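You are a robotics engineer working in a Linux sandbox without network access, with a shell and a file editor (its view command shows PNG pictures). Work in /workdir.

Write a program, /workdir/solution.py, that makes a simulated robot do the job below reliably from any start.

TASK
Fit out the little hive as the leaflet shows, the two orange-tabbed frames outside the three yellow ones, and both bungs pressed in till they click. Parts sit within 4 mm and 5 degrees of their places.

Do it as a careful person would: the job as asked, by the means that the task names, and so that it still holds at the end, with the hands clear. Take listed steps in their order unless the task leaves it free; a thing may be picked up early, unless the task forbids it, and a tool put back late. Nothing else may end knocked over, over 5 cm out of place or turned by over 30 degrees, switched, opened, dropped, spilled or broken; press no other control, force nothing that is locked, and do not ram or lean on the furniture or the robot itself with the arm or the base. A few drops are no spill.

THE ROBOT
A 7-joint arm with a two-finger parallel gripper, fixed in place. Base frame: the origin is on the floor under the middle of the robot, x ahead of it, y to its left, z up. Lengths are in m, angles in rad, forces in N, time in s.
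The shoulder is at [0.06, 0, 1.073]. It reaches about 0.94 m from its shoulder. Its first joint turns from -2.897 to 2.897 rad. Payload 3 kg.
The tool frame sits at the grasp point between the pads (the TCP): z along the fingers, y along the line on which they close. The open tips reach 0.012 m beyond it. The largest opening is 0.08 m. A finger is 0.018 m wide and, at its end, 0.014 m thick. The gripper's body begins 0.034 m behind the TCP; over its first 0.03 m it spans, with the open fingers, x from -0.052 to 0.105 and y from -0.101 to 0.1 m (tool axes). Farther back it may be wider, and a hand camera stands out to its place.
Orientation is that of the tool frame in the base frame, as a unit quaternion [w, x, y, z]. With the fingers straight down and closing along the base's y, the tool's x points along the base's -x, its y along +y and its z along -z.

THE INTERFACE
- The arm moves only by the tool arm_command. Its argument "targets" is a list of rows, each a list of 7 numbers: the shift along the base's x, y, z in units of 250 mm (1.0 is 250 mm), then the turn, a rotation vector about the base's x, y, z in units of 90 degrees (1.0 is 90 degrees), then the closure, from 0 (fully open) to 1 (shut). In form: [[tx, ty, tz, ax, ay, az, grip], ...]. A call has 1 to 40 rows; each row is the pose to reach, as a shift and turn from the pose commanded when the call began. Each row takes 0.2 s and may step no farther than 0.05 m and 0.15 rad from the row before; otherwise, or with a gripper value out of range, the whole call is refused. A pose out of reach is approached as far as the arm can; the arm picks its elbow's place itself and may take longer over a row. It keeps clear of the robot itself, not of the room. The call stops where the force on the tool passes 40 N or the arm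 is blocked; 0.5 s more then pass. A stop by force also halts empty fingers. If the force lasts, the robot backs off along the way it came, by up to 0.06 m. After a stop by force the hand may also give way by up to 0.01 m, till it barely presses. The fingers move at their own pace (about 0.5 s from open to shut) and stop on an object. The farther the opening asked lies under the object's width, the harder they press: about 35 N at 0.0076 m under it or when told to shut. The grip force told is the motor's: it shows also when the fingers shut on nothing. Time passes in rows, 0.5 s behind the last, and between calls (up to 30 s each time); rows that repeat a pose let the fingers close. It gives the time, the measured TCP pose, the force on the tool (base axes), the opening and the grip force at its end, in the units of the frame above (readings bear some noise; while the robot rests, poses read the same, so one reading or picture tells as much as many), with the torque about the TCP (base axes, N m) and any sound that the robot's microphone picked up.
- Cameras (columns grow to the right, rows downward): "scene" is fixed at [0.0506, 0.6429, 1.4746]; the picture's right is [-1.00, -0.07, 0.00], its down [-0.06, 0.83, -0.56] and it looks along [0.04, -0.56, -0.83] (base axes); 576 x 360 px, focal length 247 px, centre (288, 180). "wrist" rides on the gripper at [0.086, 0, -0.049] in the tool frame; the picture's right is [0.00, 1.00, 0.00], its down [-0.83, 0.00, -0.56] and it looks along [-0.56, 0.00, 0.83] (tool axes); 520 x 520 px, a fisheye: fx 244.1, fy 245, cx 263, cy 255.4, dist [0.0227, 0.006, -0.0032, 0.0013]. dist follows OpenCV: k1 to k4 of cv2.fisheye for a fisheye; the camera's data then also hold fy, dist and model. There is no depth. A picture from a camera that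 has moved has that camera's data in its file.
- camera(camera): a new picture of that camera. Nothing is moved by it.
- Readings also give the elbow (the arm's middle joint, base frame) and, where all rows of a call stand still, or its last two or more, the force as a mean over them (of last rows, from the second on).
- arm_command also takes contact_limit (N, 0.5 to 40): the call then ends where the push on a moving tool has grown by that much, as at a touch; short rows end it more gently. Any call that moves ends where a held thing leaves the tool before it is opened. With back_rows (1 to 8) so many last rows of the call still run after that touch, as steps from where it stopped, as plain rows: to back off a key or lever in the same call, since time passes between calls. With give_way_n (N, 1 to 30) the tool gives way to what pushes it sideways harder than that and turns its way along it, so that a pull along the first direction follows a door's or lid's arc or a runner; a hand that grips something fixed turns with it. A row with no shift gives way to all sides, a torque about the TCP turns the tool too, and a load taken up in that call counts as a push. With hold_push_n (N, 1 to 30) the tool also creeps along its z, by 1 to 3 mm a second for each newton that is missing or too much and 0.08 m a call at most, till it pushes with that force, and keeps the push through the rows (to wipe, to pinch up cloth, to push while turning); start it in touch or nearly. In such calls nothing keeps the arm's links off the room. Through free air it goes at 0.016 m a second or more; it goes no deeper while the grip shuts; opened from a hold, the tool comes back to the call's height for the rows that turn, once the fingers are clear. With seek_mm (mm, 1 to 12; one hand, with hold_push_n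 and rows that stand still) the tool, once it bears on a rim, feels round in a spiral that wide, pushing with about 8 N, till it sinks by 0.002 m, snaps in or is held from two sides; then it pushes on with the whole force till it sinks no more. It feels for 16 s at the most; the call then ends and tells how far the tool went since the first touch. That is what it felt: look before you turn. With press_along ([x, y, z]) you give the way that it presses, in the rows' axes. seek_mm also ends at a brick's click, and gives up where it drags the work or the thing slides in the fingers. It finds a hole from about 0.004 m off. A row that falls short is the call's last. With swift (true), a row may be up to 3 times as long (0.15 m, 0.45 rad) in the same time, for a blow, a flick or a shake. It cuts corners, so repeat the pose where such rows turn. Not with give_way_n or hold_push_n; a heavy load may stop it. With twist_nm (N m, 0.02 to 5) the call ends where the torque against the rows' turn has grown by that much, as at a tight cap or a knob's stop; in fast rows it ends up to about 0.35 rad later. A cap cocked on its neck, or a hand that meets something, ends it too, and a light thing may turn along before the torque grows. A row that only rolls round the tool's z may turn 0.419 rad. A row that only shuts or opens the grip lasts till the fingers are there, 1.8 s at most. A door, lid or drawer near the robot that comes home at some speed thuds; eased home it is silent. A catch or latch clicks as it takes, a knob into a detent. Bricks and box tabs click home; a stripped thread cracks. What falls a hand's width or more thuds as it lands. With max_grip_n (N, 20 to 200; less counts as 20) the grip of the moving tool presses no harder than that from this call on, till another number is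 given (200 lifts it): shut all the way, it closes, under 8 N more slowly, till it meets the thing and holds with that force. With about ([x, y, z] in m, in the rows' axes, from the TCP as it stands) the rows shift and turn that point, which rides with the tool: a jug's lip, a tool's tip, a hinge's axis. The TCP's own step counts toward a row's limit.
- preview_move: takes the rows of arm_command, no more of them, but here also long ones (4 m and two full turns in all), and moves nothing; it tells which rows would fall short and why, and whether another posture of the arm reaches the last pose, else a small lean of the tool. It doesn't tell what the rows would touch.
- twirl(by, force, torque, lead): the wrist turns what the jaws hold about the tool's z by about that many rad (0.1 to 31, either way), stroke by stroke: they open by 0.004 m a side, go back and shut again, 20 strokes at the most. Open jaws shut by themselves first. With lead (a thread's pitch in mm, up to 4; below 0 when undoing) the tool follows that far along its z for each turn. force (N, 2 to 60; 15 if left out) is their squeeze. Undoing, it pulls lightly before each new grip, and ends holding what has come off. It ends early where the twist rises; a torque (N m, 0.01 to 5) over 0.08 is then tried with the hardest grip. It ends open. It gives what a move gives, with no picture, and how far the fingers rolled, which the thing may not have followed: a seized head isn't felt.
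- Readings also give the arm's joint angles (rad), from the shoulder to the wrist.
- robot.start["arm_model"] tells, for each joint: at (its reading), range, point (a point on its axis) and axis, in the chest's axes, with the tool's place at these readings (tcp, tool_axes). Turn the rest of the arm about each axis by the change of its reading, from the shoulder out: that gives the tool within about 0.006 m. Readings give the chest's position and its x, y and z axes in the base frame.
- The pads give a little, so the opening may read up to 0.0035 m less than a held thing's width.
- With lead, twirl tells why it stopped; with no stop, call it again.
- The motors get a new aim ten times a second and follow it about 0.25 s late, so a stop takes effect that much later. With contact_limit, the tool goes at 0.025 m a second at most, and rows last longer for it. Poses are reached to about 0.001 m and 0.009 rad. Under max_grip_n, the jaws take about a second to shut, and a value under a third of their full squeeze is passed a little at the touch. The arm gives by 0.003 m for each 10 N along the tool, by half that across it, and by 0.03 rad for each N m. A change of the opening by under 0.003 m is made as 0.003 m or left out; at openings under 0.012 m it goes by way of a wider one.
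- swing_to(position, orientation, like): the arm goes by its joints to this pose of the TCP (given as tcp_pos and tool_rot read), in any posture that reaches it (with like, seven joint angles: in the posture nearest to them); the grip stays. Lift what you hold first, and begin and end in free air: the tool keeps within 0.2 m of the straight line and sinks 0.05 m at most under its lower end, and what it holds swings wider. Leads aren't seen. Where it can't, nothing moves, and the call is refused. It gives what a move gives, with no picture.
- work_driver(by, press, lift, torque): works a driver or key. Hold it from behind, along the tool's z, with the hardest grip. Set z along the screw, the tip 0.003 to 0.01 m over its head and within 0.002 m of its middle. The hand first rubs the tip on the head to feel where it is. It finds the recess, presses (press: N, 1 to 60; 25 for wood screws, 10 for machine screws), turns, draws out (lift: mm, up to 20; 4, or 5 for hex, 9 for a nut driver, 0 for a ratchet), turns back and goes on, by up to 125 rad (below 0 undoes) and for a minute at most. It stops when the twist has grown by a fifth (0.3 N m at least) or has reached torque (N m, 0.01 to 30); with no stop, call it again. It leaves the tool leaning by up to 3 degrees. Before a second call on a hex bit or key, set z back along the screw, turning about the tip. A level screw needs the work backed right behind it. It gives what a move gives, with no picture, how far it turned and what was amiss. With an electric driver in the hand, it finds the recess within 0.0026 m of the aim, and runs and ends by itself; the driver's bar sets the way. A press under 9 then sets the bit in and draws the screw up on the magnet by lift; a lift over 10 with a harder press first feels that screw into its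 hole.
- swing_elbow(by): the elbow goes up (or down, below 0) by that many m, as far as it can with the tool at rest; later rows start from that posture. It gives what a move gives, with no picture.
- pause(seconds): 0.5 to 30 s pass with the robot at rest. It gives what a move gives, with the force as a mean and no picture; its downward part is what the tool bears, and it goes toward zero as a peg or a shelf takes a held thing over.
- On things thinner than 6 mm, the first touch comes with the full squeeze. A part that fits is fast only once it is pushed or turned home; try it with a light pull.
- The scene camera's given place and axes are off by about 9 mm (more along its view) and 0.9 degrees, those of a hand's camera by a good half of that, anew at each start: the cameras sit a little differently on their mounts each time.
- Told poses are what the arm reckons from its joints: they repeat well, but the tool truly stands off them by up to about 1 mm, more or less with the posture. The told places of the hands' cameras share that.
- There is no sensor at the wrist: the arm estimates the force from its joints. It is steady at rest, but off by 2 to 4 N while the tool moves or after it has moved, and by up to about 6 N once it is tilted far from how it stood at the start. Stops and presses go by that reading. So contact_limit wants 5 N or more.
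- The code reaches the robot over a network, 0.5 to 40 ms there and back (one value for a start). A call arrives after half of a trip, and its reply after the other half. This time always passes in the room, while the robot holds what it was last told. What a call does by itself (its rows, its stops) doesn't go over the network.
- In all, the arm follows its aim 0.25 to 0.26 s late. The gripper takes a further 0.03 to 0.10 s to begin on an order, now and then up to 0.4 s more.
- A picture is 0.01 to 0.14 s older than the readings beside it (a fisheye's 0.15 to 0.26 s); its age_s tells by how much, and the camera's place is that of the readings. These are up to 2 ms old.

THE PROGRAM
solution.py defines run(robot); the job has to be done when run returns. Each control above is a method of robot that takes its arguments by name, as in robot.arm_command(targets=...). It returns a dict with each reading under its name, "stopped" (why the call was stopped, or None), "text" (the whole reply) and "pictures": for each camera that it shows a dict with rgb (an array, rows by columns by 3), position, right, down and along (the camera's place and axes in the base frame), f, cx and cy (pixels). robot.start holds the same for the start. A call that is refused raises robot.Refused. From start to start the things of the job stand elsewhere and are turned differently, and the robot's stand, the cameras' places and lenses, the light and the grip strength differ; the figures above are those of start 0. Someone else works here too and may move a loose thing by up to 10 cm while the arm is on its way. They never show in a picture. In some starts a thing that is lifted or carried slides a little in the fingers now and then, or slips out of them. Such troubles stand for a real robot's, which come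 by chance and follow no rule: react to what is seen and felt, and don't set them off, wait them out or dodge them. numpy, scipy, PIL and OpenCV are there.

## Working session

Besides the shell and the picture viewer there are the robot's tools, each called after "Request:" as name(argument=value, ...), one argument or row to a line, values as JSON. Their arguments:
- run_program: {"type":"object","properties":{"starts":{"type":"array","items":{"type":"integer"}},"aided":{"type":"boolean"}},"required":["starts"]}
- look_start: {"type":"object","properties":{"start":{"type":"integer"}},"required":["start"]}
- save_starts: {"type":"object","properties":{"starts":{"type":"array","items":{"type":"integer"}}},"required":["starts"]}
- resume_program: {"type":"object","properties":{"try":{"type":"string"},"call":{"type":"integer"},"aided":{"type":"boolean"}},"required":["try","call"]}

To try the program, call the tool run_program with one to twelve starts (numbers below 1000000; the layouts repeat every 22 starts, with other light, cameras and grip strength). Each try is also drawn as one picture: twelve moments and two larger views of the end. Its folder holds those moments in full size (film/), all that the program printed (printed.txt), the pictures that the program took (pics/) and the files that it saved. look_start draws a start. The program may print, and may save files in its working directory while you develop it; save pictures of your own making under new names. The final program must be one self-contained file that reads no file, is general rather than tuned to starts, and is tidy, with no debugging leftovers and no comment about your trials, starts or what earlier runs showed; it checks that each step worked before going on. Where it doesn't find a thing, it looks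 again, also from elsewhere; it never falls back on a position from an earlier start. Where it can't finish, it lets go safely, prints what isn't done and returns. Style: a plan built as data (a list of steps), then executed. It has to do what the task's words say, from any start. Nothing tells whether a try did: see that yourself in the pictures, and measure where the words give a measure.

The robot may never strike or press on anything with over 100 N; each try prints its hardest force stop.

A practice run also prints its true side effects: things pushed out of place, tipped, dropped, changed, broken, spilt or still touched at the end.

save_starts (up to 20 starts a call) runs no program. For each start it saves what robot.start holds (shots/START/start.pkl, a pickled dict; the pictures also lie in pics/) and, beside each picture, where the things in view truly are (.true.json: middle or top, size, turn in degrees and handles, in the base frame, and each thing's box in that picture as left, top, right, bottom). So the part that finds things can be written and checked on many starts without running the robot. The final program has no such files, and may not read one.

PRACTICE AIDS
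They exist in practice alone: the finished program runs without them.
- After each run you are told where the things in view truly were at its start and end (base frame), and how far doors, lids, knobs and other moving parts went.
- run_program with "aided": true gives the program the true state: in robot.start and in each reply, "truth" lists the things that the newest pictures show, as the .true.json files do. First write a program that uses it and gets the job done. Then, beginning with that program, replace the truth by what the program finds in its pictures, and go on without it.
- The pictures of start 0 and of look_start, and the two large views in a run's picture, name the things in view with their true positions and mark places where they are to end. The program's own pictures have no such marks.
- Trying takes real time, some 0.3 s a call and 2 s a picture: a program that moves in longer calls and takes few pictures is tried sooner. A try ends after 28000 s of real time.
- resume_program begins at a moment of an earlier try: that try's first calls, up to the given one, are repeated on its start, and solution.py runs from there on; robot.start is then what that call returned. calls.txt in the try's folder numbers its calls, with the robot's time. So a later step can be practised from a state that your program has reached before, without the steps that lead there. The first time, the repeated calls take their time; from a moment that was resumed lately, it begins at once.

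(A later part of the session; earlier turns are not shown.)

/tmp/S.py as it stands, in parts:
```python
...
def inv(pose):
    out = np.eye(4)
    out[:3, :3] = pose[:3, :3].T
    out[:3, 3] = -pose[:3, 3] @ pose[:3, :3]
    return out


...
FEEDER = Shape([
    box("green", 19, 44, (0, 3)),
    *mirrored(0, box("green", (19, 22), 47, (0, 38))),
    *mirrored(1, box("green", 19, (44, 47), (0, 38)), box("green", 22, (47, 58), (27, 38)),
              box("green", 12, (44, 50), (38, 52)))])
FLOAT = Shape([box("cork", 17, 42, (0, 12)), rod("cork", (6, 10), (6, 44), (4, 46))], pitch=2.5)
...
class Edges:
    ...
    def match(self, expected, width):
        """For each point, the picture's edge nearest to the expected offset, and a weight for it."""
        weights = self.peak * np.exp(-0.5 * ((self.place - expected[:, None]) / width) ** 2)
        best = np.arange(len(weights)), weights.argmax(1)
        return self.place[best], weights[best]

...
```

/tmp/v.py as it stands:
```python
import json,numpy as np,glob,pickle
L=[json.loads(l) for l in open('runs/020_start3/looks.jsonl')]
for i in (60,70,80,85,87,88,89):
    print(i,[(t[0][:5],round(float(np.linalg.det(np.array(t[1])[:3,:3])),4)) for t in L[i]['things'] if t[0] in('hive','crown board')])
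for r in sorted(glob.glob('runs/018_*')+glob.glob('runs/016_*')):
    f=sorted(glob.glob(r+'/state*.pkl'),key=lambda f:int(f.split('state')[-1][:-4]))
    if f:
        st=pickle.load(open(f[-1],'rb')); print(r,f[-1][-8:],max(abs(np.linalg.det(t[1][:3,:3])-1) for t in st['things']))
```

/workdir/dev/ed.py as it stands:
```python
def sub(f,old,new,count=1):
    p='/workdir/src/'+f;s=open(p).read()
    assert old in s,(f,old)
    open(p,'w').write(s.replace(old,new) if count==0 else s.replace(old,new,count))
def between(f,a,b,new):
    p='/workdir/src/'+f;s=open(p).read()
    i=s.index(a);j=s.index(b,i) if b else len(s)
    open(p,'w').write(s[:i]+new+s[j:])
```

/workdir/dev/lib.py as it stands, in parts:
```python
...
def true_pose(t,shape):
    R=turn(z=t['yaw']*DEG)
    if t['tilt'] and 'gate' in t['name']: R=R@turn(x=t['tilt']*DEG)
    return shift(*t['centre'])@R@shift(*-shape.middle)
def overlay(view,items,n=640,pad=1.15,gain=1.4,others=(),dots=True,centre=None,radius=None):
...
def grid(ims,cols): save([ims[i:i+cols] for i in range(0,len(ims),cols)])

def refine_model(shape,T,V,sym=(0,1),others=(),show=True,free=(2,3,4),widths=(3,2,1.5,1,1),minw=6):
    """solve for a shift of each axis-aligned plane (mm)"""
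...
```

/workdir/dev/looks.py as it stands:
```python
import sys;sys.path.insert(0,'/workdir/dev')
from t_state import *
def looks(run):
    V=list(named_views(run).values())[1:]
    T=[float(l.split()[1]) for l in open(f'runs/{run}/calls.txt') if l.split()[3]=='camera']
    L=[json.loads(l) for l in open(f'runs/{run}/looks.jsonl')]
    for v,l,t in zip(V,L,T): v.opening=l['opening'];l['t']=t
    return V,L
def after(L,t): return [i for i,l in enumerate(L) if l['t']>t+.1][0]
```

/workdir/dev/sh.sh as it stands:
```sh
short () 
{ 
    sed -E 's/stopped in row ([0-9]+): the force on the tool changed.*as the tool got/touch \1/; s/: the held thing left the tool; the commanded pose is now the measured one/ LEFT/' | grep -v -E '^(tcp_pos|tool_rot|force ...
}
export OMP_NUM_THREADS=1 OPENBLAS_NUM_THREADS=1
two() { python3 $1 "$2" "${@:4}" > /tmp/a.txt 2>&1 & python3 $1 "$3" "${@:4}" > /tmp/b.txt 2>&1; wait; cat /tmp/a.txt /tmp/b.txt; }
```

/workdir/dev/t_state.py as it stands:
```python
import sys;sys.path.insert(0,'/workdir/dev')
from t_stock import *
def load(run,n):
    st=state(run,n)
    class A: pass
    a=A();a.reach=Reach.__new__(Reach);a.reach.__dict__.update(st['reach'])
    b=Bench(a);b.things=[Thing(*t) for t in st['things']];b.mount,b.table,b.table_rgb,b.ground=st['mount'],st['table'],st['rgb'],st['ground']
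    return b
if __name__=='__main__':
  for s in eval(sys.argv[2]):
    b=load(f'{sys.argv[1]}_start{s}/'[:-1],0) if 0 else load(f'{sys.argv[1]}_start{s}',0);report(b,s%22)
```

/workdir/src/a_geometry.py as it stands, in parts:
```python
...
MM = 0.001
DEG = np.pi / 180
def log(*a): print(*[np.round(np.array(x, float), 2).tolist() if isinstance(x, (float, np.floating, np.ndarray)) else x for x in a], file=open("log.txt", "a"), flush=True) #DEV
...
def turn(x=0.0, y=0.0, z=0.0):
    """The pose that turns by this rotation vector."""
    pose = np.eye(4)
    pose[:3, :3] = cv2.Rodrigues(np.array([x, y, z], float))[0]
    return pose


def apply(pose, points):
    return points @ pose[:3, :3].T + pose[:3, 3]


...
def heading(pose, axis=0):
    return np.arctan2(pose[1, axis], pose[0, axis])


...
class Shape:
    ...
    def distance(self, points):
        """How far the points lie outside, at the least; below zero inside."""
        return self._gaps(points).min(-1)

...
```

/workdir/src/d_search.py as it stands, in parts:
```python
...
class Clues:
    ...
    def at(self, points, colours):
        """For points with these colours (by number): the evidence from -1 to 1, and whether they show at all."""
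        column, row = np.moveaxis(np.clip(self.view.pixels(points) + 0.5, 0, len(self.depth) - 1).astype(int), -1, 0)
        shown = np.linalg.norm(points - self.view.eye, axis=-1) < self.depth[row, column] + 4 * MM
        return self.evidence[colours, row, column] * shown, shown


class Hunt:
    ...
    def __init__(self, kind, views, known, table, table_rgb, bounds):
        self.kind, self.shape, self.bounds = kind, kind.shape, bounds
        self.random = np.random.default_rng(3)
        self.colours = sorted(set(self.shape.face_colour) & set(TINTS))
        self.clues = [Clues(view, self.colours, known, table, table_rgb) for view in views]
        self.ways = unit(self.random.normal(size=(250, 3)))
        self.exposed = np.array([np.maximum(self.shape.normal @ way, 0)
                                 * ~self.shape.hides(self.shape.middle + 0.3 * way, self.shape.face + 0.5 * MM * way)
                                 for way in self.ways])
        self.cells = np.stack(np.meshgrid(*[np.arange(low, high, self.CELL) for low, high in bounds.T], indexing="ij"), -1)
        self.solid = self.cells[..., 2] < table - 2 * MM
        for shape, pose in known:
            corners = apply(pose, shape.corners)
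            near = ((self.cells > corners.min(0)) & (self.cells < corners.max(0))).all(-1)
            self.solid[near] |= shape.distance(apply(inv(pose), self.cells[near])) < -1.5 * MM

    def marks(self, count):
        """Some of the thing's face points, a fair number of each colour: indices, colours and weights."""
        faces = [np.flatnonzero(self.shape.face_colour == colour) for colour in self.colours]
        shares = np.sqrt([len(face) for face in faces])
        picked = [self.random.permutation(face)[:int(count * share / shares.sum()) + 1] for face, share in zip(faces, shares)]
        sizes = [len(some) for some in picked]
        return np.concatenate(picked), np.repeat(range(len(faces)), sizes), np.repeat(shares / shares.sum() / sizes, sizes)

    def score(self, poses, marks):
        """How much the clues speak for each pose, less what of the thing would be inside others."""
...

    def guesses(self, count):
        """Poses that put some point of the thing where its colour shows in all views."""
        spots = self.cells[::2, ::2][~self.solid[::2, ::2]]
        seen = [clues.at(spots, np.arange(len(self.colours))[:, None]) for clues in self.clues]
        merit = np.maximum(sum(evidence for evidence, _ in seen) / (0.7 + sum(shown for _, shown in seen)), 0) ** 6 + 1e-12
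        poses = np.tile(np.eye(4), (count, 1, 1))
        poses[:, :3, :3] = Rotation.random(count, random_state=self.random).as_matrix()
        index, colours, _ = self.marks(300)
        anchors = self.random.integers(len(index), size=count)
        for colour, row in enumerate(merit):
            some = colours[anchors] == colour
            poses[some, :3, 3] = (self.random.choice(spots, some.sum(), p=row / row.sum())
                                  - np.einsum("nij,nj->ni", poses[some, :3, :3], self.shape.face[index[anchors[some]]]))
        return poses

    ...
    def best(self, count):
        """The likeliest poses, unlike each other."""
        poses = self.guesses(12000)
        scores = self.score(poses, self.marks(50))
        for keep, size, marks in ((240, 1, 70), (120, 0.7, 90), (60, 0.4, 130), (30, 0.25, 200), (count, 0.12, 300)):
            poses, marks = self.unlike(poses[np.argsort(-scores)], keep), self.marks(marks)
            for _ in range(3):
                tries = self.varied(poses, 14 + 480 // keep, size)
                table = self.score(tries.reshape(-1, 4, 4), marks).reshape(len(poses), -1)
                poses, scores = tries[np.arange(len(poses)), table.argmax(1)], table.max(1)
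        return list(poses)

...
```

```bash
cd /workdir; python3 - <<'E'
import sys;sys.path.insert(0,'dev')
from ed import *
between('d_search.py','        self.cells = np.stack(np.meshgrid','    def marks(self','''        axes = [np.arange(low, high, self.CELL, np.float32) for low, high in bounds.T]
        self.cells = np.stack(np.meshgrid(*axes, indexing="ij", copy=False), -1)
        self.solid = self.cells[..., 2] < table - 2 * MM
        for shape, pose in known:
            corners = apply(pose, shape.corners)
            i, j, k = (slice(*np.searchsorted(axis, (span.min(), span.max()))) for axis, span in zip(axes, corners.T))
            for cells, solid in zip(self.cells[i, j, k], self.solid[i, j, k]):
                solid |= shape.distance(apply(inv(pose), cells)) < -1.5 * MM

''')
sub('d_search.py','''        seen = [clues.at(spots, np.arange(len(self.colours))[:, None]) for clues in self.clues]
        merit = np.maximum(sum(evidence for evidence, _ in seen) / (0.7 + sum(shown for _, shown in seen)), 0) ** 6 + 1e-12
''','''        merit = np.hstack([self.agreement(some) for some in np.array_split(spots, 12)]).clip(0) ** 6 + 1e-12
''')
sub('d_search.py','''    def guesses(self, count):''','''    def agreement(self, spots):
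        """For each colour and spot, how much the views agree that the colour is there."""
        seen = [clues.at(spots, np.arange(len(self.colours))[:, None]) for clues in self.clues]
        return sum(evidence for evidence, _ in seen) / (0.7 + sum(shown for _, shown in seen))

    def guesses(self, count):''')
sub('d_search.py','''        scores = self.score(poses, self.marks(50))
''','''        marks = self.marks(50)
        scores = np.concatenate([self.score(some, marks) for some in np.split(poses, 4)])
''')
E
. dev/sh.sh; python3 /tmp/v.py | tail -3
cat > dev/verify.py <<'E'
import sys,json,glob,numpy as np
# true final places in the hive's frame, from the aided logs
SEAT={'full comb frame':[(-93,0,73),(23,0,73)],'wax sheet frame':[(-64,0,73),(-35,0,73),(-6,0,73)],'queen excluder grid':[(47.5,0,70)],'green feeder':[(83,0,94)],'cork float':[(83,0,95)],'entrance gate':[(0,-82.3,47)],'crown board':[(0,0,136.5)],'red bung':[(-70,0,134.5),(70,0,134.5)],'hive roof':[(0,0,155)]}
for d in sorted(glob.glob(f'runs/{sys.argv[1]}_*'),key=lambda d:int(d.split('start')[1])):
    try: L=[json.loads(l) for l in open(d+'/looks.jsonl')]
    except Exception: continue
    out=[];hive=None;last={}
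    for l in L:
        h=[t for t in l['truth'] if t['name']=='hive box']
        hive=h[0] if h else hive
        if not hive: continue
        a=np.radians(hive['yaw']);R=np.array([[np.cos(a),-np.sin(a),0],[np.sin(a),np.cos(a),0],[0,0,1]])
        for t in l['truth']:
            if t['name'] in SEAT:
                p=(np.array(t['centre'])-hive['centre'])@R*1000+(0,-16,65.5)
                for s in SEAT[t['name']]:
                    if np.linalg.norm(p-s)<14: last[t['name'],s]=(p-s,(t['yaw']-hive['yaw']+90)%180-90 if 'bung' not in t['name'] else 0,t['tilt'])
    for n,ss in SEAT.items():
        for s in ss:
            if (n,s) not in last: out.append(f'{n.split()[-1][:5]}:NO');continue
            e,y,t=last[n,s];m=np.linalg.norm(e)
            out.append(f"{n.split()[-1][:5]}:{m:.1f}/{max(abs(y),t):.0f}"+(str(e.round().astype(int).tolist()).replace(' ','') if m>2.9 else ''))
    print(d[5:],' '.join(out))
E
python3 dev/verify.py 021
```

```text
   search gate 414 MB 26
   seen gate 414 MB 26
['hive', 'crown board', 'roof', 'orange frame', 'orange frame', 'yellow frame', 'yellow frame', 'yellow frame', 'grid', 'feeder', 'float', 'bung', 'bung', 'holder', 'gate']
021_start30 frame:NO frame:NO frame:NO frame:NO frame:NO grid:NO feede:NO float:NO gate:NO board:NO bung:NO bung:NO roof:NO
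021_start31 frame:1.1/0 frame:1.1/0 frame:1.0/0 frame:1.2/0 frame:1.0/0 grid:0.8/0 feede:1.0/0 float:2.3/0 gate:1.8/3 board:0.8/0 bung:1.9/0 bung:0.7/0 roof:2.4/0
021_start32 frame:0.7/0 frame:1.1/0 frame:1.0/0 frame:0.9/0 frame:1.2/0 grid:0.8/0 feede:1.3/0 float:2.2/0 gate:2.1/3 board:1.4/0 bung:1.3/0 bung:1.5/0 roof:1.6/0
021_start33 frame:0.6/1 frame:0.9/0 frame:1.5/1 frame:0.7/1 frame:0.7/1 grid:0.5/0 feede:1.2/0 float:0.6/1 gate:1.6/3 board:0.3/0 bung:1.2/0 bung:0.9/0 roof:1.9/0
021_start34 frame:0.9/0 frame:1.5/0 frame:1.9/0 frame:0.9/0 frame:1.2/0 grid:1.6/0 feede:1.3/0 float:2.0/0 gate:2.4/2 board:1.3/0 bung:1.8/1 bung:1.5/1 roof:1.7/0
021_start35 frame:1.6/0 frame:0.6/0 frame:0.7/0 frame:0.7/0 frame:1.0/0 grid:0.6/0 feede:1.2/0 float:2.5/1 gate:1.3/2 board:0.1/0 bung:0.7/0 bung:0.8/0 roof:2.0/0
021_start36 frame:0.8/0 frame:0.8/0 frame:1.2/0 frame:1.1/0 frame:1.0/0 grid:1.5/0 feede:1.5/0 float:2.0/0 gate:1.2/2 board:1.3/0 bung:1.6/0 bung:1.4/0 roof:1.8/0
021_start37 frame:0.6/1 frame:0.5/0 frame:0.7/0 frame:0.6/0 frame:0.8/0 grid:0.9/0 feede:0.8/0 float:2.1/0 gate:1.1/3 board:1.0/0 bung:1.2/0 bung:1.4/0 roof:1.8/0
021_start38 frame:1.4/0 frame:1.3/0 frame:0.7/0 frame:0.9/0 frame:1.3/0 grid:1.0/1 feede:0.8/0 float:2.8/0 gate:1.6/3 board:1.1/0 bung:0.8/0 bung:0.8/0 roof:2.5/0
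021_start39 frame:0.5/0 frame:0.5/0 frame:1.1/0 frame:1.1/0 frame:0.5/0 grid:0.7/0 feede:1.5/0 float:2.3/0 gate:2.0/3 board:1.0/0 bung:1.4/0 bung:1.0/0 roof:1.5/0
021_start40 frame:0.9/0 frame:0.7/0 frame:0.9/0 frame:1.0/1 frame:0.9/1 grid:1.0/1 feede:0.7/0 float:1.5/0 gate:2.0/3 board:0.3/0 bung:0.8/0 bung:0.8/0 roof:1.7/0
021_start41 frame:0.9/0 frame:0.9/0 frame:0.8/0 frame:0.9/0 frame:0.9/1 grid:0.5/0 feede:1.1/0 float:2.3/0 gate:1.8/3 board:0.8/0 bung:0.7/0 bung:0.2/0 roof:1.9/0
```

```bash
cd /workdir; . dev/sh.sh; sed -i 's/if m>2.9 else/if m>float((sys.argv+[2.9])[2]) else/' dev/verify.py; python3 dev/verify.py 021 1.4 | grep -o "float:[^ ]*\|roof:[^ ]*" | sort | tr '\n' ' '; echo; for s in 31 36 41 35; do echo "## $s"; grep -B3 -A3 "TROUBLE the fingers missed" runs/021_start$s/log.txt | short 150; done; echo "## 34"; sed -n '/== roof/,$p' runs/021_start34/log.txt | short 170
```

```text
float:0.6/1 float:1.5/0[-1,-1,0] float:2.0/0[2,0,0] float:2.0/0[2,1,0] float:2.1/0[2,1,0] float:2.2/0[2,-1,0] float:2.3/0[-2,-1,0] float:2.3/0[-2,1,0] float:2.3/0[-2,1,0] float:2.5/1[-2,0,0] float:2.8/0[3,1,0] float:NO roof:1.5/0[0,0,1] roof:1.6/0[0,0,1] roof:1.7/0[1,0,1] roof:1.7/0[1,0,1] roof:1.8/0[0,-1,1] roof:1.8/0[0,1,1] roof:1.9/0[-1,-1,1] roof:1.9/0[1,-1,1] roof:2.0/0[-1,-1,1] roof:2.4/0[0,-2,1] roof:2.5/0[2,0,1] roof:NO 
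## 31
  way feeder True False 0.0 0.0 24.0 40.0 [713.86, 390.38, 808.5] 0.0 True
   confirm feeder 0.58 0.96 [-0.1, 0.5, 0.0, 0.0, 0.0, 0.2]
   grip 0.0 23.6 [0.3, -0.4, -0.1, 0.0, 0.0, 0.2]
  TROUBLE the fingers missed the feeder
   search feeder [316.5, 316.43, 315.71, 315.59, 315.54, 315.47, 315.46, 315.44] [[471.0, 53.0, 765.0]]
   seen feeder 0.56 0.94 [470.72, 53.02, 764.34] 0.57
   TRUTH look 28 [([0.472, 0.053, 0.766], 0)] hive frame [-291.99, 179.76, 23.84]
## 36
  way feeder True False 0.0 0.0 24.0 40.0 [792.67, 126.51, 808.19] 0.0 True
   confirm feeder 0.59 0.94 [0.5, 0.3, 0.0, 0.0, 0.0, -0.1]
   grip 0.0 24.9 [-0.7, 0.3, -0.6, 0.2, 0.2, -0.1]
  TROUBLE the fingers missed the feeder
   search feeder [334.16, 332.39, 331.99, 331.79, 331.71, 331.59, 331.45, 331.34] [[653.0, -14.0, 765.0]]
   seen feeder 0.57 0.94 [652.84, -13.35, 766.19] 0.0
   TRUTH look 30 [([0.654, -0.013, 0.766], 0)] hive frame [236.67, -124.5, 26.0]
## 41
  way bung True False 0.0 0.0 30.0 46.0 [662.35, 157.86, 862.53] 0.0 True
   confirm bung 0.7 0.95 [0.1, -0.1, 0.0, 0.0, 0.0, 0.0]
   grip 0.0 33.7 [-0.4, -0.2, -0.1, -0.2, -0.0, -0.3]
  TROUBLE the fingers missed the bung
   search bung [150.1, 149.3, 149.22, 148.93, 148.71, 147.91, 147.74, 147.58] [[452.0, 452.0, 751.0]]
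   seen bung 0.7 0.95 [451.7, 451.74, 751.03] 0.0
   TRUTH look 56 [([0.453, 0.452, 0.751], 0)] hive frame [-256.49, -156.06, 11.5]
## 35
  way bung True False 0.0 0.0 30.0 46.0 [751.47, 157.98, 863.09] 0.0 True
   confirm bung 0.61 0.94 [0.3, 0.2, 0.0, 0.0, 0.0, 0.0]
   grip 0.0 23.8 [0.2, -0.1, -0.3, 0.1, 0.1, 0.2]
  TROUBLE the fingers missed the bung
   search bung [147.77, 144.53, 143.8, 142.82, 142.56, 141.65, 141.42, 140.18] [[492.0, 317.0, 752.0]]
   seen bung 0.68 0.97 [491.5, 317.06, 751.59] 0.0
   TRUTH look 70 [([0.493, 0.317, 0.751], 0)] hive frame [-168.49, 191.5, 11.5]
## 34
== roof on top 739.9
  way roof False True 12.78 12.78 17.81 33.81 [680.0, 520.0, 739.95] 0.0 True
   confirm roof 0.81 0.85 [0.1, 0.5, 0.0, 0.0, 0.0, -0.0]
   stop: touch 11 [] [-1.4, 4.3, 1.6] [-0.32, -0.04, 0.04]
   met at [-1.4, -0.9, -7.1, -0.0, 0.2, -0.1] [-1.4, 4.3, 1.6] [-0.32, -0.04, 0.04]
  TROUBLE the hand met something on its way to the roof
   search roof [654.22, 654.08, 654.03, 653.99, 653.96, 653.95, 643.87, 643.18] [[764.0, 510.0, 776.0]]
   seen roof 0.7 0.9 [764.14, 509.71, 776.95] 0.0
   TRUTH look 62 [([0.764, 0.51, 0.777], 0)] hive frame [288.8, -54.13, 37.1]
  state 116
  way roof False True 12.78 12.78 17.81 33.81 [680.0, 520.0, 739.95] 0.0 True
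   confirm roof 0.81 0.85 [0.2, -0.1, 0.0, 0.0, -0.0, -0.0]
   stop: touch 13 [] [-3.1, 5.9, 1.1] [-0.83, -0.3, -0.28]
   met at [-1.5, 0.1, -6.0, 0.0, 0.5, 0.0] [-3.1, 5.9, 1.1] [-0.83, -0.3, -0.28]
  TROUBLE the hand met something on its way to the roof
   search roof [656.18, 656.18, 656.0, 655.96, 655.86, 655.85, 655.82, 653.36] [[764.0, 509.0, 776.0]]
   seen roof 0.71 0.89 [764.17, 509.55, 776.95] 0.0
   TRUTH look 69 [([0.764, 0.51, 0.777], 0)] hive frame [288.64, -54.14, 37.1]
  state 117
  way roof False True 30.95 30.95 17.81 33.81 [660.0, 500.0, 739.95] 0.0 True
   confirm roof 0.73 0.86 [0.1, 0.1, -0.0, 0.0, -0.0, -0.3]
   grip 17.3 17.1 [1.2, -0.1, -0.3, -0.1, 0.1, 0.3]
   dragged [-0.9, 0.1, 0.1, -0.0, 0.1, 0.0] [0.6, 0.8, 1.0] 17.2
   confirm roof 0.79 0.6 [0.6, 0.8, -0.0, -0.0, 0.0, -0.1]
  state 118
  way roof True False 0.12 0.0 16.0 32.0 [726.04, 218.36, 857.85] 0.0 True
   confirm hive 0.78 0.84 [0.1, 0.3, 0.0, 0.0, 0.0, 0.0]
   confirm roof 0.78 0.71 [-0.5, -0.2, 0.0, -0.0, 0.0, -0.0]
   confirm roof 0.78 0.78 [-0.1, -0.2, 0.0, 0.0, -0.0, 0.0]
   grip 15.9 43.0 [-0.3, -0.2, 0.1, -0.1, 0.2, 0.2]
   in hand [0.76, 0.76] [-1.0, 1.4, 1.2, 0.1, -0.4, -0.1]
   stop: touch 22 [] [-0.3, 1.3, -1.8] [-0.25, 0.02, 0.04]
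   left (0, 0) 0.26 [-0.3, 1.3, -1.8] [-0.25, 0.02, 0.04]
   sits roof 0.81 [0.1, -0.4, 0.6, -0.0, 0.2, -0.4]
```

```bash
cd /workdir; . dev/sh.sh; echo "## 33"; sed -n '/== float/,/== gate/p' runs/021_start33/log.txt | grep -v "search\|seen\|state" | short 140
```

```text
## 33
== float in the feeder 423.4
  way float True False 15.0 14.76 12.0 28.0 [847.44, 225.1, 812.33] 0.25 True
   confirm float 0.61 0.97 [-0.9, 1.0, 0.0, 0.0, 0.0, 0.1]
   grip 11.1 31.3 [0.4, 0.4, 0.7, 0.2, -0.4, 0.0]
   in hand [0.4, 0.38] [1.7, 0.4, -2.5, 0.2, 1.5, -0.3]
   confirm feeder 0.5 0.87 [0.1, 1.5, -0.0, -0.0, -0.0, -0.1]
   stop: touch 7 [] [0.2, -0.5, 1.5] [0.13, 0.1, 0.16]
   left (0, 0) 35.82 [0.2, -0.5, 1.5] [0.13, 0.1, 0.16]
   in hand [0.42, 0.42] [1.4, -0.3, -0.5, 0.7, -2.0, 0.3]
   confirm feeder 0.48 0.88 [0.3, 0.1, -0.0, 0.0, 0.0, 0.4]
   stop: touch 6 [] [1.4, -0.3, 1.7] [0.08, 0.27, 0.07]
   left (0, 0) 36.84 [1.4, -0.3, 1.7] [0.08, 0.27, 0.07]
   in hand [0.41, 0.39] [1.7, -0.2, -1.0, 1.5, -1.7, 0.7]
   confirm feeder 0.46 0.8 [-0.6, -0.1, 0.0, 0.0, 0.0, 0.1]
   stop: touch 9 [] [-0.2, 0.4, 0.4] [0.05, -0.02, 0.15]
   left (0, 1.5) 51.22 [-0.2, 0.4, 0.4] [0.05, -0.02, 0.15]
   in hand [0.37, 0.36] [-0.7, 0.2, 0.5, 0.5, -3.5, -0.1]
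   confirm feeder 0.51 0.86 [-0.0, -0.4, 0.0, -0.0, -0.0, -0.1]
   stop: touch 5 [] [1.3, 0.0, 1.9] [0.17, 0.22, 0.0]
   left (0, -1.5) 39.58 [1.3, 0.0, 1.9] [0.17, 0.22, 0.0]
   in hand [0.41, 0.38] [-0.3, -0.3, -1.0, 1.4, -0.1, -0.5]
   confirm feeder 0.6 0.87 [-0.2, -0.7, 0.0, 0.0, 0.0, 0.2]
  TROUBLE the float has shifted too far in the fingers
   in hand [0.38, 0.47] [-6.6, 0.5, 4.4, -2.0, 2.0, -4.4]
   TRUTH look 42 [([0.607, -0.142, 0.763], 0)] hive frame [-114.63, -392.29, 22.24]
  way float True False 15.0 14.76 12.0 28.0 [847.83, 224.63, 812.33] 0.25 True
   confirm float 0.65 0.89 [-0.6, 0.7, -0.0, -0.0, 0.0, 0.2]
   grip 11.1 32.0 [0.0, -0.5, 0.5, -0.1, 0.1, -0.3]
   in hand [0.59, 0.59] [-2.5, -0.0, 1.1, -0.2, 1.1, -0.1]
   confirm feeder 0.51 0.87 [1.2, -0.1, -0.0, 0.0, 0.0, 0.1]
   stop: touch 10 [] [1.6, -1.0, 0.6] [0.16, 0.23, 0.0]
   left (0, 0) 31.75 [1.6, -1.0, 0.6] [0.16, 0.23, 0.0]
   in hand [0.62, 0.62] [-0.1, 0.2, -0.3, -0.2, 2.5, -0.5]
   confirm feeder 0.53 0.81 [0.0, -0.2, -0.0, -0.0, -0.0, -0.0]
   stop: touch 10 [] [0.3, -0.6, 1.3] [0.12, 0.12, 0.09]
   left (0, 0) 31.91 [0.3, -0.6, 1.3] [0.12, 0.12, 0.09]
   in hand [0.63, 0.63] [-0.7, -0.0, -0.1, 0.4, 2.3, 0.3]
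   confirm feeder 0.5 0.78 [-0.1, -0.0, 0.0, -0.0, -0.0, -0.2]
   stop: touch 9 [] [0.0, -1.1, 1.8] [0.03, 0.14, 0.06]
   left (0, 1.5) 32.42 [0.0, -1.1, 1.8] [0.03, 0.14, 0.06]
   in hand [0.66, 0.66] [-0.7, 0.3, 0.4, -0.0, 1.5, 0.0]
   confirm feeder 0.51 0.84 [0.3, -0.0, -0.0, -0.0, -0.0, -0.0]
   stop: touch 10 [] [0.7, -0.2, -0.9] [0.1, 0.24, 0.04]
   left (0, -1.5) 31.94 [0.7, -0.2, -0.9] [0.1, 0.24, 0.04]
   in hand [0.66, 0.66] [-0.5, 0.1, -0.2, 0.3, 2.1, 0.4]
   confirm feeder 0.49 0.86 [-0.2, -0.1, 0.0, -0.0, -0.0, -0.0]
   stop: touch 9 [] [2.3, -1.5, -0.2] [0.08, 0.34, 0.16]
   left (1.8, 0) 32.74 [2.3, -1.5, -0.2] [0.08, 0.34, 0.16]
   in hand [0.71, 0.71] [-0.0, -0.0, 0.3, 0.0, 0.5, 0.1]
   confirm feeder 0.51 0.87 [0.1, 0.2, -0.0, 0.0, 0.0, 0.1]
   stop: touch 9 [] [2.7, -0.5, -0.3] [0.05, 0.33, 0.07]
   left (-1.8, 0) 32.1 [2.7, -0.5, -0.3] [0.05, 0.33, 0.07]
   in hand [0.73, 0.73] [-0.0, 0.1, -0.5, 0.0, 0.9, -0.0]
   confirm feeder 0.47 0.82 [-0.4, -0.2, 0.0, -0.0, -0.0, -0.1]
  TROUBLE the float has shifted too far in the fingers
   in hand [0.59, 0.59] [1.0, -0.1, -0.6, 0.0, -0.1, -0.1]
   TRUTH look 57 [([0.605, -0.142, 0.763], 0)] hive frame [-117.42, -392.78, 22.23]
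  way float True False 15.0 14.76 12.0 28.0 [846.9, 225.19, 812.33] 0.25 True
   confirm float 0.66 0.89 [-0.3, 0.6, -0.0, -0.0, 0.0, 0.3]
   grip 11.1 32.3 [0.3, 0.6, -0.3, 0.0, 0.1, 0.2]
   in hand [0.62, 0.61] [-2.7, 0.3, 1.5, -0.1, 1.2, -0.5]
   confirm feeder 0.52 0.85 [0.2, 0.3, -0.0, 0.0, 0.0, 0.3]
   stop: touch 9 [] [-0.9, 1.4, -1.7] [-0.12, 0.0, 0.02]
   left (0, 0) 32.32 [-0.9, 1.4, -1.7] [-0.12, 0.0, 0.02]
   in hand [0.61, 0.61] [-0.1, -0.0, -0.1, 0.2, 2.4, 0.2]
   confirm feeder 0.52 0.83 [0.2, -0.1, -0.0, -0.0, -0.0, -0.3]
   stop: touch 9 [] [0.2, 0.2, -0.4] [0.04, 0.15, 0.0]
   left (0, 0) 32.16 [0.2, 0.2, -0.4] [0.04, 0.15, 0.0]
   in hand [0.61, 0.62] [-0.4, -0.1, 0.1, 0.2, 2.6, -0.0]
   confirm feeder 0.5 0.78 [0.1, 0.1, -0.0, 0.0, 0.0, 0.1]
   stop: touch 9 [] [0.5, 0.2, -1.4] [-0.1, 0.08, 0.11]
   left (0, 1.5) 32.19 [0.5, 0.2, -1.4] [-0.1, 0.08, 0.11]
   in hand [0.65, 0.64] [-0.6, 0.2, 0.4, -0.0, 1.7, 0.0]
   confirm feeder 0.52 0.82 [-0.5, 0.2, 0.0, 0.0, 0.0, 0.1]
   stop: touch 10 [] [0.9, -0.3, -0.4] [0.03, 0.21, 0.1]
   left (0, -1.5) 31.71 [0.9, -0.3, -0.4] [0.03, 0.21, 0.1]
   in hand [0.71, 0.71] [-0.8, 0.0, 0.2, 0.1, 2.5, -0.2]
   confirm feeder 0.49 0.84 [0.3, -0.1, -0.0, 0.0, 0.0, 0.1]
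   stop: touch 9 [] [-0.2, -0.2, -0.2] [-0.06, 0.06, 0.05]
   left (1.8, 0) 31.94 [-0.2, -0.2, -0.2] [-0.06, 0.06, 0.05]
   in hand [0.76, 0.77] [-0.2, 0.1, -0.4, -0.2, 1.6, 0.2]
   confirm feeder 0.5 0.85 [-0.0, -0.4, 0.0, -0.0, -0.0, -0.1]
  TROUBLE the float has shifted too far in the fingers
   in hand [0.59, 0.59] [0.6, -0.2, -0.8, -0.1, 0.2, -0.3]
   TRUTH look 71 [([0.603, -0.141, 0.763], 0)] hive frame [-118.84, -391.59, 22.23]
  way float True False 15.0 14.76 12.0 28.0 [846.62, 225.28, 812.33] 0.25 True
   confirm float 0.65 0.89 [-0.3, 0.3, -0.0, -0.0, 0.0, 0.3]
   grip 11.1 32.5 [-0.6, 0.1, 0.3, 0.1, 0.3, 0.2]
   in hand [0.49, 0.51] [-0.2, 0.1, -0.3, 0.3, 1.9, -3.4]
   confirm feeder 0.51 0.84 [-0.0, 0.1, 0.0, 0.0, 0.0, 0.1]
   stop: touch 7 [] [-0.2, 0.0, 0.9] [0.06, 0.09, 0.06]
   left (0, 0) 35.42 [-0.2, 0.0, 0.9] [0.06, 0.09, 0.06]
   in hand [0.49, 0.49] [0.2, 0.8, 1.8, -0.2, 0.4, -2.4]
   confirm feeder 0.5 0.8 [-0.1, -0.6, 0.0, -0.0, -0.0, -0.1]
   stop: touch 7 [] [-1.1, -0.5, 1.4] [0.07, 0.08, -0.03]
   left (0, 0) 36.29 [-1.1, -0.5, 1.4] [0.07, 0.08, -0.03]
   in hand [0.65, 0.62] [-0.9, 0.2, 4.1, -1.8, 0.1, -3.8]
   confirm feeder 0.5 0.83 [-0.3, -0.3, 0.0, 0.0, 0.0, 0.1]
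   stop: touch 8 [] [0.7, -0.7, 1.2] [0.08, 0.21, 0.06]
   left (0, 1.5) 32.59 [0.7, -0.7, 1.2] [0.08, 0.21, 0.06]
   in hand [0.57, 0.57] [0.3, -0.3, -0.1, -0.4, -0.6, -0.4]
   confirm feeder 0.54 0.85 [0.2, -0.1, -0.0, -0.0, -0.0, -0.0]
   left (0, -1.5) 45.81 [0.9, -1.8, 4.0] [0.23, 0.09, 0.14]
   in hand [0.59, 0.59] [-0.5, -0.2, 0.1, -1.4, 1.0, 0.7]
   confirm feeder 0.5 0.83 [-0.3, -0.1, 0.0, -0.0, -0.0, -0.0]
   stop: touch 9 [] [0.0, 0.6, 0.8] [-0.01, 0.07, 0.03]
   left (1.8, 0) 32.79 [0.0, 0.6, 0.8] [-0.01, 0.07, 0.03]
   in hand [0.6, 0.6] [0.3, 0.2, 0.4, 0.2, -0.1, -0.4]
   confirm feeder 0.53 0.82 [0.3, 0.1, -0.0, 0.0, 0.0, 0.0]
   stop: touch 9 [] [-0.4, -1.3, 2.5] [0.16, 0.17, 0.16]
   left (-1.8, 0) 31.61 [-0.4, -1.3, 2.5] [0.16, 0.17, 0.16]
   in hand [0.58, 0.58] [-0.5, -0.2, -0.2, 0.5, 1.7, -0.4]
   confirm feeder 0.53 0.82 [-0.0, -0.0, 0.0, -0.0, -0.0, -0.1]
   stop: touch 10 [] [0.0, -0.4, 0.9] [0.11, 0.15, 0.03]
   left (2, 2) 31.97 [0.0, -0.4, 0.9] [0.11, 0.15, 0.03]
   in hand [0.59, 0.59] [0.1, -0.3, -0.8, -0.1, 3.0, -0.6]
   confirm feeder 0.52 0.79 [-0.0, -0.1, 0.0, 0.0, 0.0, 0.1]
   left (-2, -2) 46.43 [-0.8, -2.1, 4.5] [0.21, 0.13, 0.15]
   in hand [0.62, 0.62] [-0.6, 0.3, 1.0, -1.2, 1.2, 0.4]
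   confirm feeder 0.52 0.84 [0.0, -0.9, 0.0, -0.0, -0.0, -0.1]
   stop: touch 8 [] [-0.3, -0.5, 0.4] [0.08, 0.08, 0.04]
   left (2, -2) 47.01 [-0.3, -0.5, 0.4] [0.08, 0.08, 0.04]
   in hand [0.68, 0.68] [0.2, -0.3, -0.5, -0.7, 0.8, -1.1]
   confirm feeder 0.52 0.82 [-0.2, 0.4, 0.0, 0.0, 0.0, 0.1]
   left (-2, 2) -0.34 [2.0, -1.2, 3.5] [0.27, 0.32, 0.07]
   confirm feeder 0.51 0.82 [0.5, -0.4, -0.0, -0.0, -0.0, -0.1]
   sits float 0.68 [-1.1, -0.6, 1.0, 0.8, 0.2, 0.8]
== gate in front of the entrance 976.7
```

```bash
cd /workdir; cat > /tmp/v.py <<'E'
import sys;sys.path.insert(0,'/workdir/dev')
from looks import *
V,L=looks('021_start33')
ims=[]
for i,l in enumerate(L):
    if l['held']=='float' and i<62:
        F=np.array([t for t in l['things'] if t[0]=='feeder'][0][1])
        tf=[t for t in l['truth'] if t['name']=='green feeder'][0]; tc=[t for t in l['truth'] if t['name']=='cork float']
        R=turn(z=tf['yaw']*DEG)[:3,:3]
        print(i,'feeder est-true',((apply(F,FEEDER.middle)-tf['centre'])@R/MM).round(1),round(heading(F)/DEG,1),tf['yaw'],tf['tilt'],'float-feeder',[(((np.array(t['centre'])-tf['centre'])@R/MM).round(1).tolist(),t['yaw'],t['tilt']) for t in tc],'tcp',((V[i].tool[:3,3]-tf['centre'])@R/MM).round(1))
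        if i in (37,51,54): ims.append(overlay(V[i],[(FEEDER,F)],n=420,pad=1.4))
ims+=[cv2.resize(V[i].rgb[60:380,100:420],(420,420),interpolation=cv2.INTER_CUBIC) for i in (37,51,54)]
grid(ims,3)
E
python3 /tmp/v.py
```

```text
36 feeder est-true [ 0.6 -1.   0.3] 173.5 174.0 0 float-feeder [([2.1, -0.8, 80.0], -1.0, 0)] tcp [ 1.3 -1.8 97.1]
37 feeder est-true [0.7 0.4 0.3] 173.4 174.0 0 float-feeder [([5.1, -0.5, 77.0], 0.0, 3)] tcp [ 2.9 -1.4 94.2]
38 feeder est-true [1.  0.6 0.3] 173.9 174.0 0 float-feeder [([7.0, 0.7, 77.0], 1.0, 2)] tcp [ 4.7 -0.4 93.8]
39 feeder est-true [0.4 0.5 0.3] 173.9 174.0 0 float-feeder [([6.9, 1.7, 75.0], 1.0, 3)] tcp [ 5.4 -0.2 91.3]
40 feeder est-true [1.3 1.2 0.3] 173.8 174.0 0 float-feeder [([5.8, 2.6, 76.0], 1.0, 3)] tcp [ 5.   0.6 92.4]
41 feeder est-true [1.  0.5 0.3] 174.0 174.0 0 float-feeder [([197.1, 391.8, 76.0], 159.0, 4)] tcp [200.1 392.5  92.2]
49 feeder est-true [1.  0.5 0.3] 174.0 174.0 0 float-feeder [([1.0, 0.1, 81.0], 174.0, 0)] tcp [ 2.9  1.1 97.1]
50 feeder est-true [1.2 0.2 0.3] 174.2 174.0 0 float-feeder [([4.0, 0.4, 82.0], 174.0, 2)] tcp [ 5.8  0.7 98.2]
51 feeder est-true [1.3 0.1 0.3] 174.1 174.0 0 float-feeder [([4.0, 0.4, 82.0], 173.0, 2)] tcp [ 6.1  0.8 97.4]
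52 feeder est-true [1.2 0.  0.3] 174.0 174.0 0 float-feeder [([4.0, 0.4, 82.0], 173.0, 0)] tcp [ 6.3  0.4 97.2]
53 feeder est-true [1.5 0.  0.3] 173.9 174.0 0 float-feeder [([5.0, 0.5, 81.0], 174.0, 2)] tcp [ 7.1  1.1 96.9]
54 feeder est-true [ 1.3 -0.   0.3] 173.9 174.0 0 float-feeder [([4.9, 1.5, 81.0], 174.0, 0)] tcp [ 7.   1.8 96.7]
55 feeder est-true [1.4 0.1 0.3] 174.0 174.0 0 float-feeder [([5.0, 0.5, 82.0], 174.0, 0)] tcp [ 7.3  0.7 97.5]
56 feeder est-true [ 1.  -0.1  0.3] 173.9 174.0 0 float-feeder [([204.4, 389.5, 81.0], 156.0, 1)] tcp [207.4 389.3  96.7]
```

View /workdir/dev/m.png

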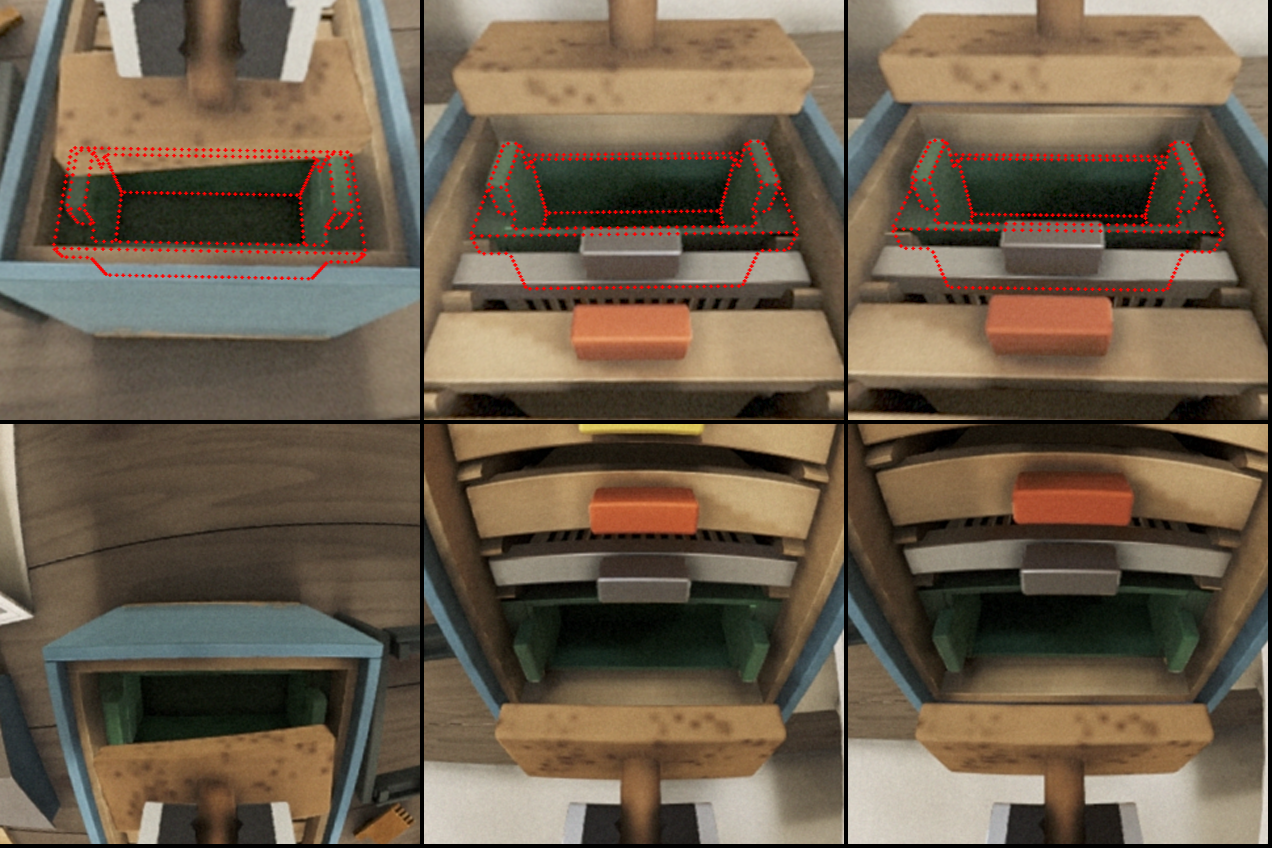

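```bash
cd /workdir; cat > /tmp/v.py <<'E'
import glob,re,collections,numpy as np
D=collections.defaultdict(list)
for f in glob.glob('runs/021_*/log.txt'):
    name=None;new=False
    for l in open(f):
        if l.startswith('  way'): m=re.match(r'  way ([a-z ]+) (True|False) \w+ ([\d.]+) [\d.]+ ([\d.]+)',l);name=(m[1],round(float(m[4])))
        if l.startswith('   grip'): new=True
        if l.startswith('   in hand') and new:
            a,b=re.findall(r'\[.*?\]',l);D[name].append(eval(a)[:1]+eval(b));new=False
np.set_printoptions(precision=1,suppress=True,linewidth=150)
for k,v in sorted(D.items()):
    v=np.array(v);v[:,0]*=10;print(k,len(v),'median',np.median(v,0),'mad',1.5*np.median(np.abs(v-np.median(v,0)),0),'max',np.abs(v[:,1:]).max(0))
print(np.array(D['float',12]))
E
python3 /tmp/v.py
```

```text
('bung', 30) 31 median [ 7.8  0.1  0.6 -0.7  0.1  0.1  0. ] mad [0.8 0.9 0.5 0.6 0.2 0.3 0.2] max [2.8 1.4 1.9 1.3 2.3 1.6]
('crown board', 24) 11 median [ 7.6  0.5  0.2 -0.3  0.   0.1 -0.1] mad [0.6 1.7 0.6 0.8 0.3 0.2 0.5] max [3.4 1.2 2.1 1.1 2.4 4.9]
('feeder', 24) 11 median [ 6.7 -1.2  0.5  0.4  0.1 -0.3  0.1] mad [1.1 2.4 0.8 0.6 0.2 0.3 0.8] max [3.1 1.1 1.7 1.1 4.7 1.4]
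('float', 12) 15 median [ 6.7 -2.5  0.3  1.1 -0.1  1.8 -0.1] mad [1.1 1.1 0.9 0.6 0.5 0.6 0.5] max [4.3 1.1 2.5 1.2 2.4 3.4]
('gate', 15) 15 median [ 7.3 -0.8  0.2  0.2  0.  -0.1  0. ] mad [0.7 1.  0.3 0.8 0.4 1.1 0.4] max [1.5 0.8 2.  1.  2.8 0.9]
('gate', 50) 1 median [ 8.  -0.8 -0.5 -0.1 -0.7 -0.2 -0.4] mad [0. 0. 0. 0. 0. 0. 0.] max [0.8 0.5 0.1 0.7 0.2 0.4]
('gate', 51) 7 median [ 6.3 -0.1  0.4 -0.2 -0.1  0.2 -0.2] mad [0.3 0.5 0.6 0.4 0.6 0.8 0.5] max [1.9 1.3 2.6 0.9 2.4 0.9]
('grid', 30) 11 median [ 6.3  0.8  0.2 -0.3 -0.2 -0.6  0. ] mad [0.5 1.1 0.4 0.3 0.1 0.1 0.6] max [3.3 0.8 4.7 0.4 2.7 0.7]
('orange frame', 30) 22 median [ 7.   1.1  0.2 -0.5  0.   0.   0. ] mad [0.3 0.7 0.8 0.7 0.3 0.2 0.3] max [2.5 1.5 4.8 0.6 0.6 0.6]
('roof', 16) 11 median [ 7.4 -0.9  0.6  0.9  0.  -0.1  0. ] mad [0.3 0.6 1.2 0.4 0.2 0.2 0.2] max [1.9 1.4 3.6 0.3 0.4 0.2]
('yellow frame', 30) 33 median [ 6.7  1.4  0.6 -1.  -0.1 -0.4  0. ] mad [0.3 0.7 0.6 0.8 0.3 0.2 0.3] max [2.6 1.3 5.8 0.9 2.4 0.8]
[[ 0.8 -0.3  0.3  1.5 -0.3  2.   0.4]
 [ 0.7 -2.1  0.4  0.8  0.2  2.2  0.3]
 [ 0.6 -4.3 -0.6  1.5 -0.2  2.2  0.3]
 [ 0.4  1.7  0.4 -2.5  0.2  1.5 -0.3]
 [ 0.6 -2.5 -0.   1.1 -0.2  1.1 -0.1]
 [ 0.6 -2.7  0.3  1.5 -0.1  1.2 -0.5]
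 [ 0.5 -0.2  0.1 -0.3  0.3  1.9 -3.4]
 [ 0.5 -3.2  0.3  0.7 -0.9  2.2 -0.4]
 [ 0.8 -1.1  1.   0.2  0.4 -0.6 -0. ]
 [ 0.7 -2.1  0.9  1.3  0.5  1.8  0. ]
 [ 0.7 -3.  -0.5  0.6  0.7  1.3  0.6]
 [ 0.7 -3.5  1.   1.6 -1.2  1.7 -0.3]
 [ 0.7 -2.2 -0.5  1.7  0.2  2.4  0.6]
 [ 0.7 -3.1  1.1  1.2 -0.2  1.7 -0.2]
 [ 0.7 -3.7  0.9  0.4 -0.7  1.9 -0.1]]
```

```bash
cd /workdir; cat > /tmp/v.py <<'E'
import sys;sys.path.insert(0,'/workdir/dev')
from looks import *
ims=[];import pickle
data=[]
for s in (31,32,35,36,37,38,40,41):
    V,L=looks(f'021_start{s}')
    i=[i for i,l in enumerate(L) if l['held']=='float'][0]
    t=[t for t in L[i]['truth'] if t['name']=='cork float'][0]
    T=true_pose(t,FLOAT); v=V[i]
    # the stem is centred between the fingers
    loc=inv(v.tool)@T
    print(s,t['size'],t['tilt'],(apply(loc,np.array([0,0,.039]))/MM).round(1))
    data.append((v,T))
    if len(ims)<3: ims.append(overlay(v,[(FLOAT,T)],n=420,pad=1.0))
grid(ims,3)
for v,T in data: refine_model(FLOAT,T,[v],free=(2,),minw=3)
E
python3 /tmp/v.py
```

```text
31 [0.034, 0.084, 0.046] 0 [-0.8  0.6  0.2]
32 [0.034, 0.084, 0.046] 0 [-0.  -2.3 -1.2]
35 [0.034, 0.084, 0.046] 1 [ 0.2 -0.3 -0. ]
36 [0.034, 0.084, 0.046] 1 [-0.4  0.8 -0.4]
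37 [0.034, 0.084, 0.046] 0 [-0.   0.4  0.1]
38 [0.034, 0.084, 0.046] 0 [1.4 0.3 0.4]
40 [0.034, 0.084, 0.046] 0 [-0.  -0.6  0.5]
41 [0.034, 0.084, 0.046] 1 [-0.2  0.7 -0.2]
r6+ -> 6.6 (54) | s35.2+ -> 35.2 (128) | x17+ -> 16.1 (382) | y42+ -> 40.7 (153) | z0- -> 0.6 (165) | z12+ -> 12.7 (198) | z46+ -> 46.7 (206)
pose [-0.22]
r6+ -> 5.9 (42) | s35.2+ -> 35.4 (67) | s35.6+ -> 36.3 (14) | x17+ -> 15.9 (264) | y6+ -> 7.0 (86) | y42+ -> 43.1 (162) | z0- -> 0.2 (212) | z12+ -> 11.9 (406) | z46+ -> 46.0 (137)
pose [-1.17]
r6+ -> 6.1 (73) | s35.2+ -> 35.4 (169) | x17+ -> 16.1 (453) | y6+ -> 5.5 (14) | y42+ -> 41.5 (195) | z0- -> -0.1 (136) | z12+ -> 12.1 (203) | z46+ -> 46.2 (225)
pose [0.29]
r6+ -> 6.0 (30) | s35.2+ -> 35.5 (178) | s35.5+ -> 35.5 (10) | x17+ -> 15.8 (341) | y6+ -> 6.3 (18) | y42+ -> 41.1 (126) | z0- -> -0.3 (123) | z12+ -> 12.1 (169) | z46+ -> 46.4 (265)
pose [0.9]
r6+ -> 6.1 (18) | s35.2+ -> 35.5 (154) | x17+ -> 16.1 (406) | y6+ -> 5.8 (9) | y42+ -> 41.7 (208) | z0- -> -0.9 (101) | z12+ -> 11.7 (172) | z46+ -> 46.2 (189)
pose [0.26]
r6+ -> 6.5 (46) | s35.2+ -> 35.5 (139) | x17+ -> 15.6 (378) | y6+ -> 6.4 (5) | y42+ -> 41.3 (128) | z0- -> 0.3 (109) | z12+ -> 12.9 (174) | z46+ -> 46.8 (167)
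pose [0.06]
r6+ -> 6.9 (36) | s35.2+ -> 36.1 (141) | x17+ -> 16.6 (276) | y6+ -> 5.3 (6) | y42+ -> 42.0 (145) | z0- -> -0.4 (109) | z12+ -> 12.7 (195) | z46+ -> 47.0 (213)
pose [-0.64]
r6+ -> 6.7 (46) | s35.2+ -> 36.0 (158) | s35.5+ -> 36.5 (12) | x17+ -> 16.8 (336) | y6+ -> 6.4 (6) | y42+ -> 42.4 (178) | z0- -> 1.5 (106) | z12+ -> 11.5 (140) | z46+ -> 46.3 (129)
pose [-0.69]
```

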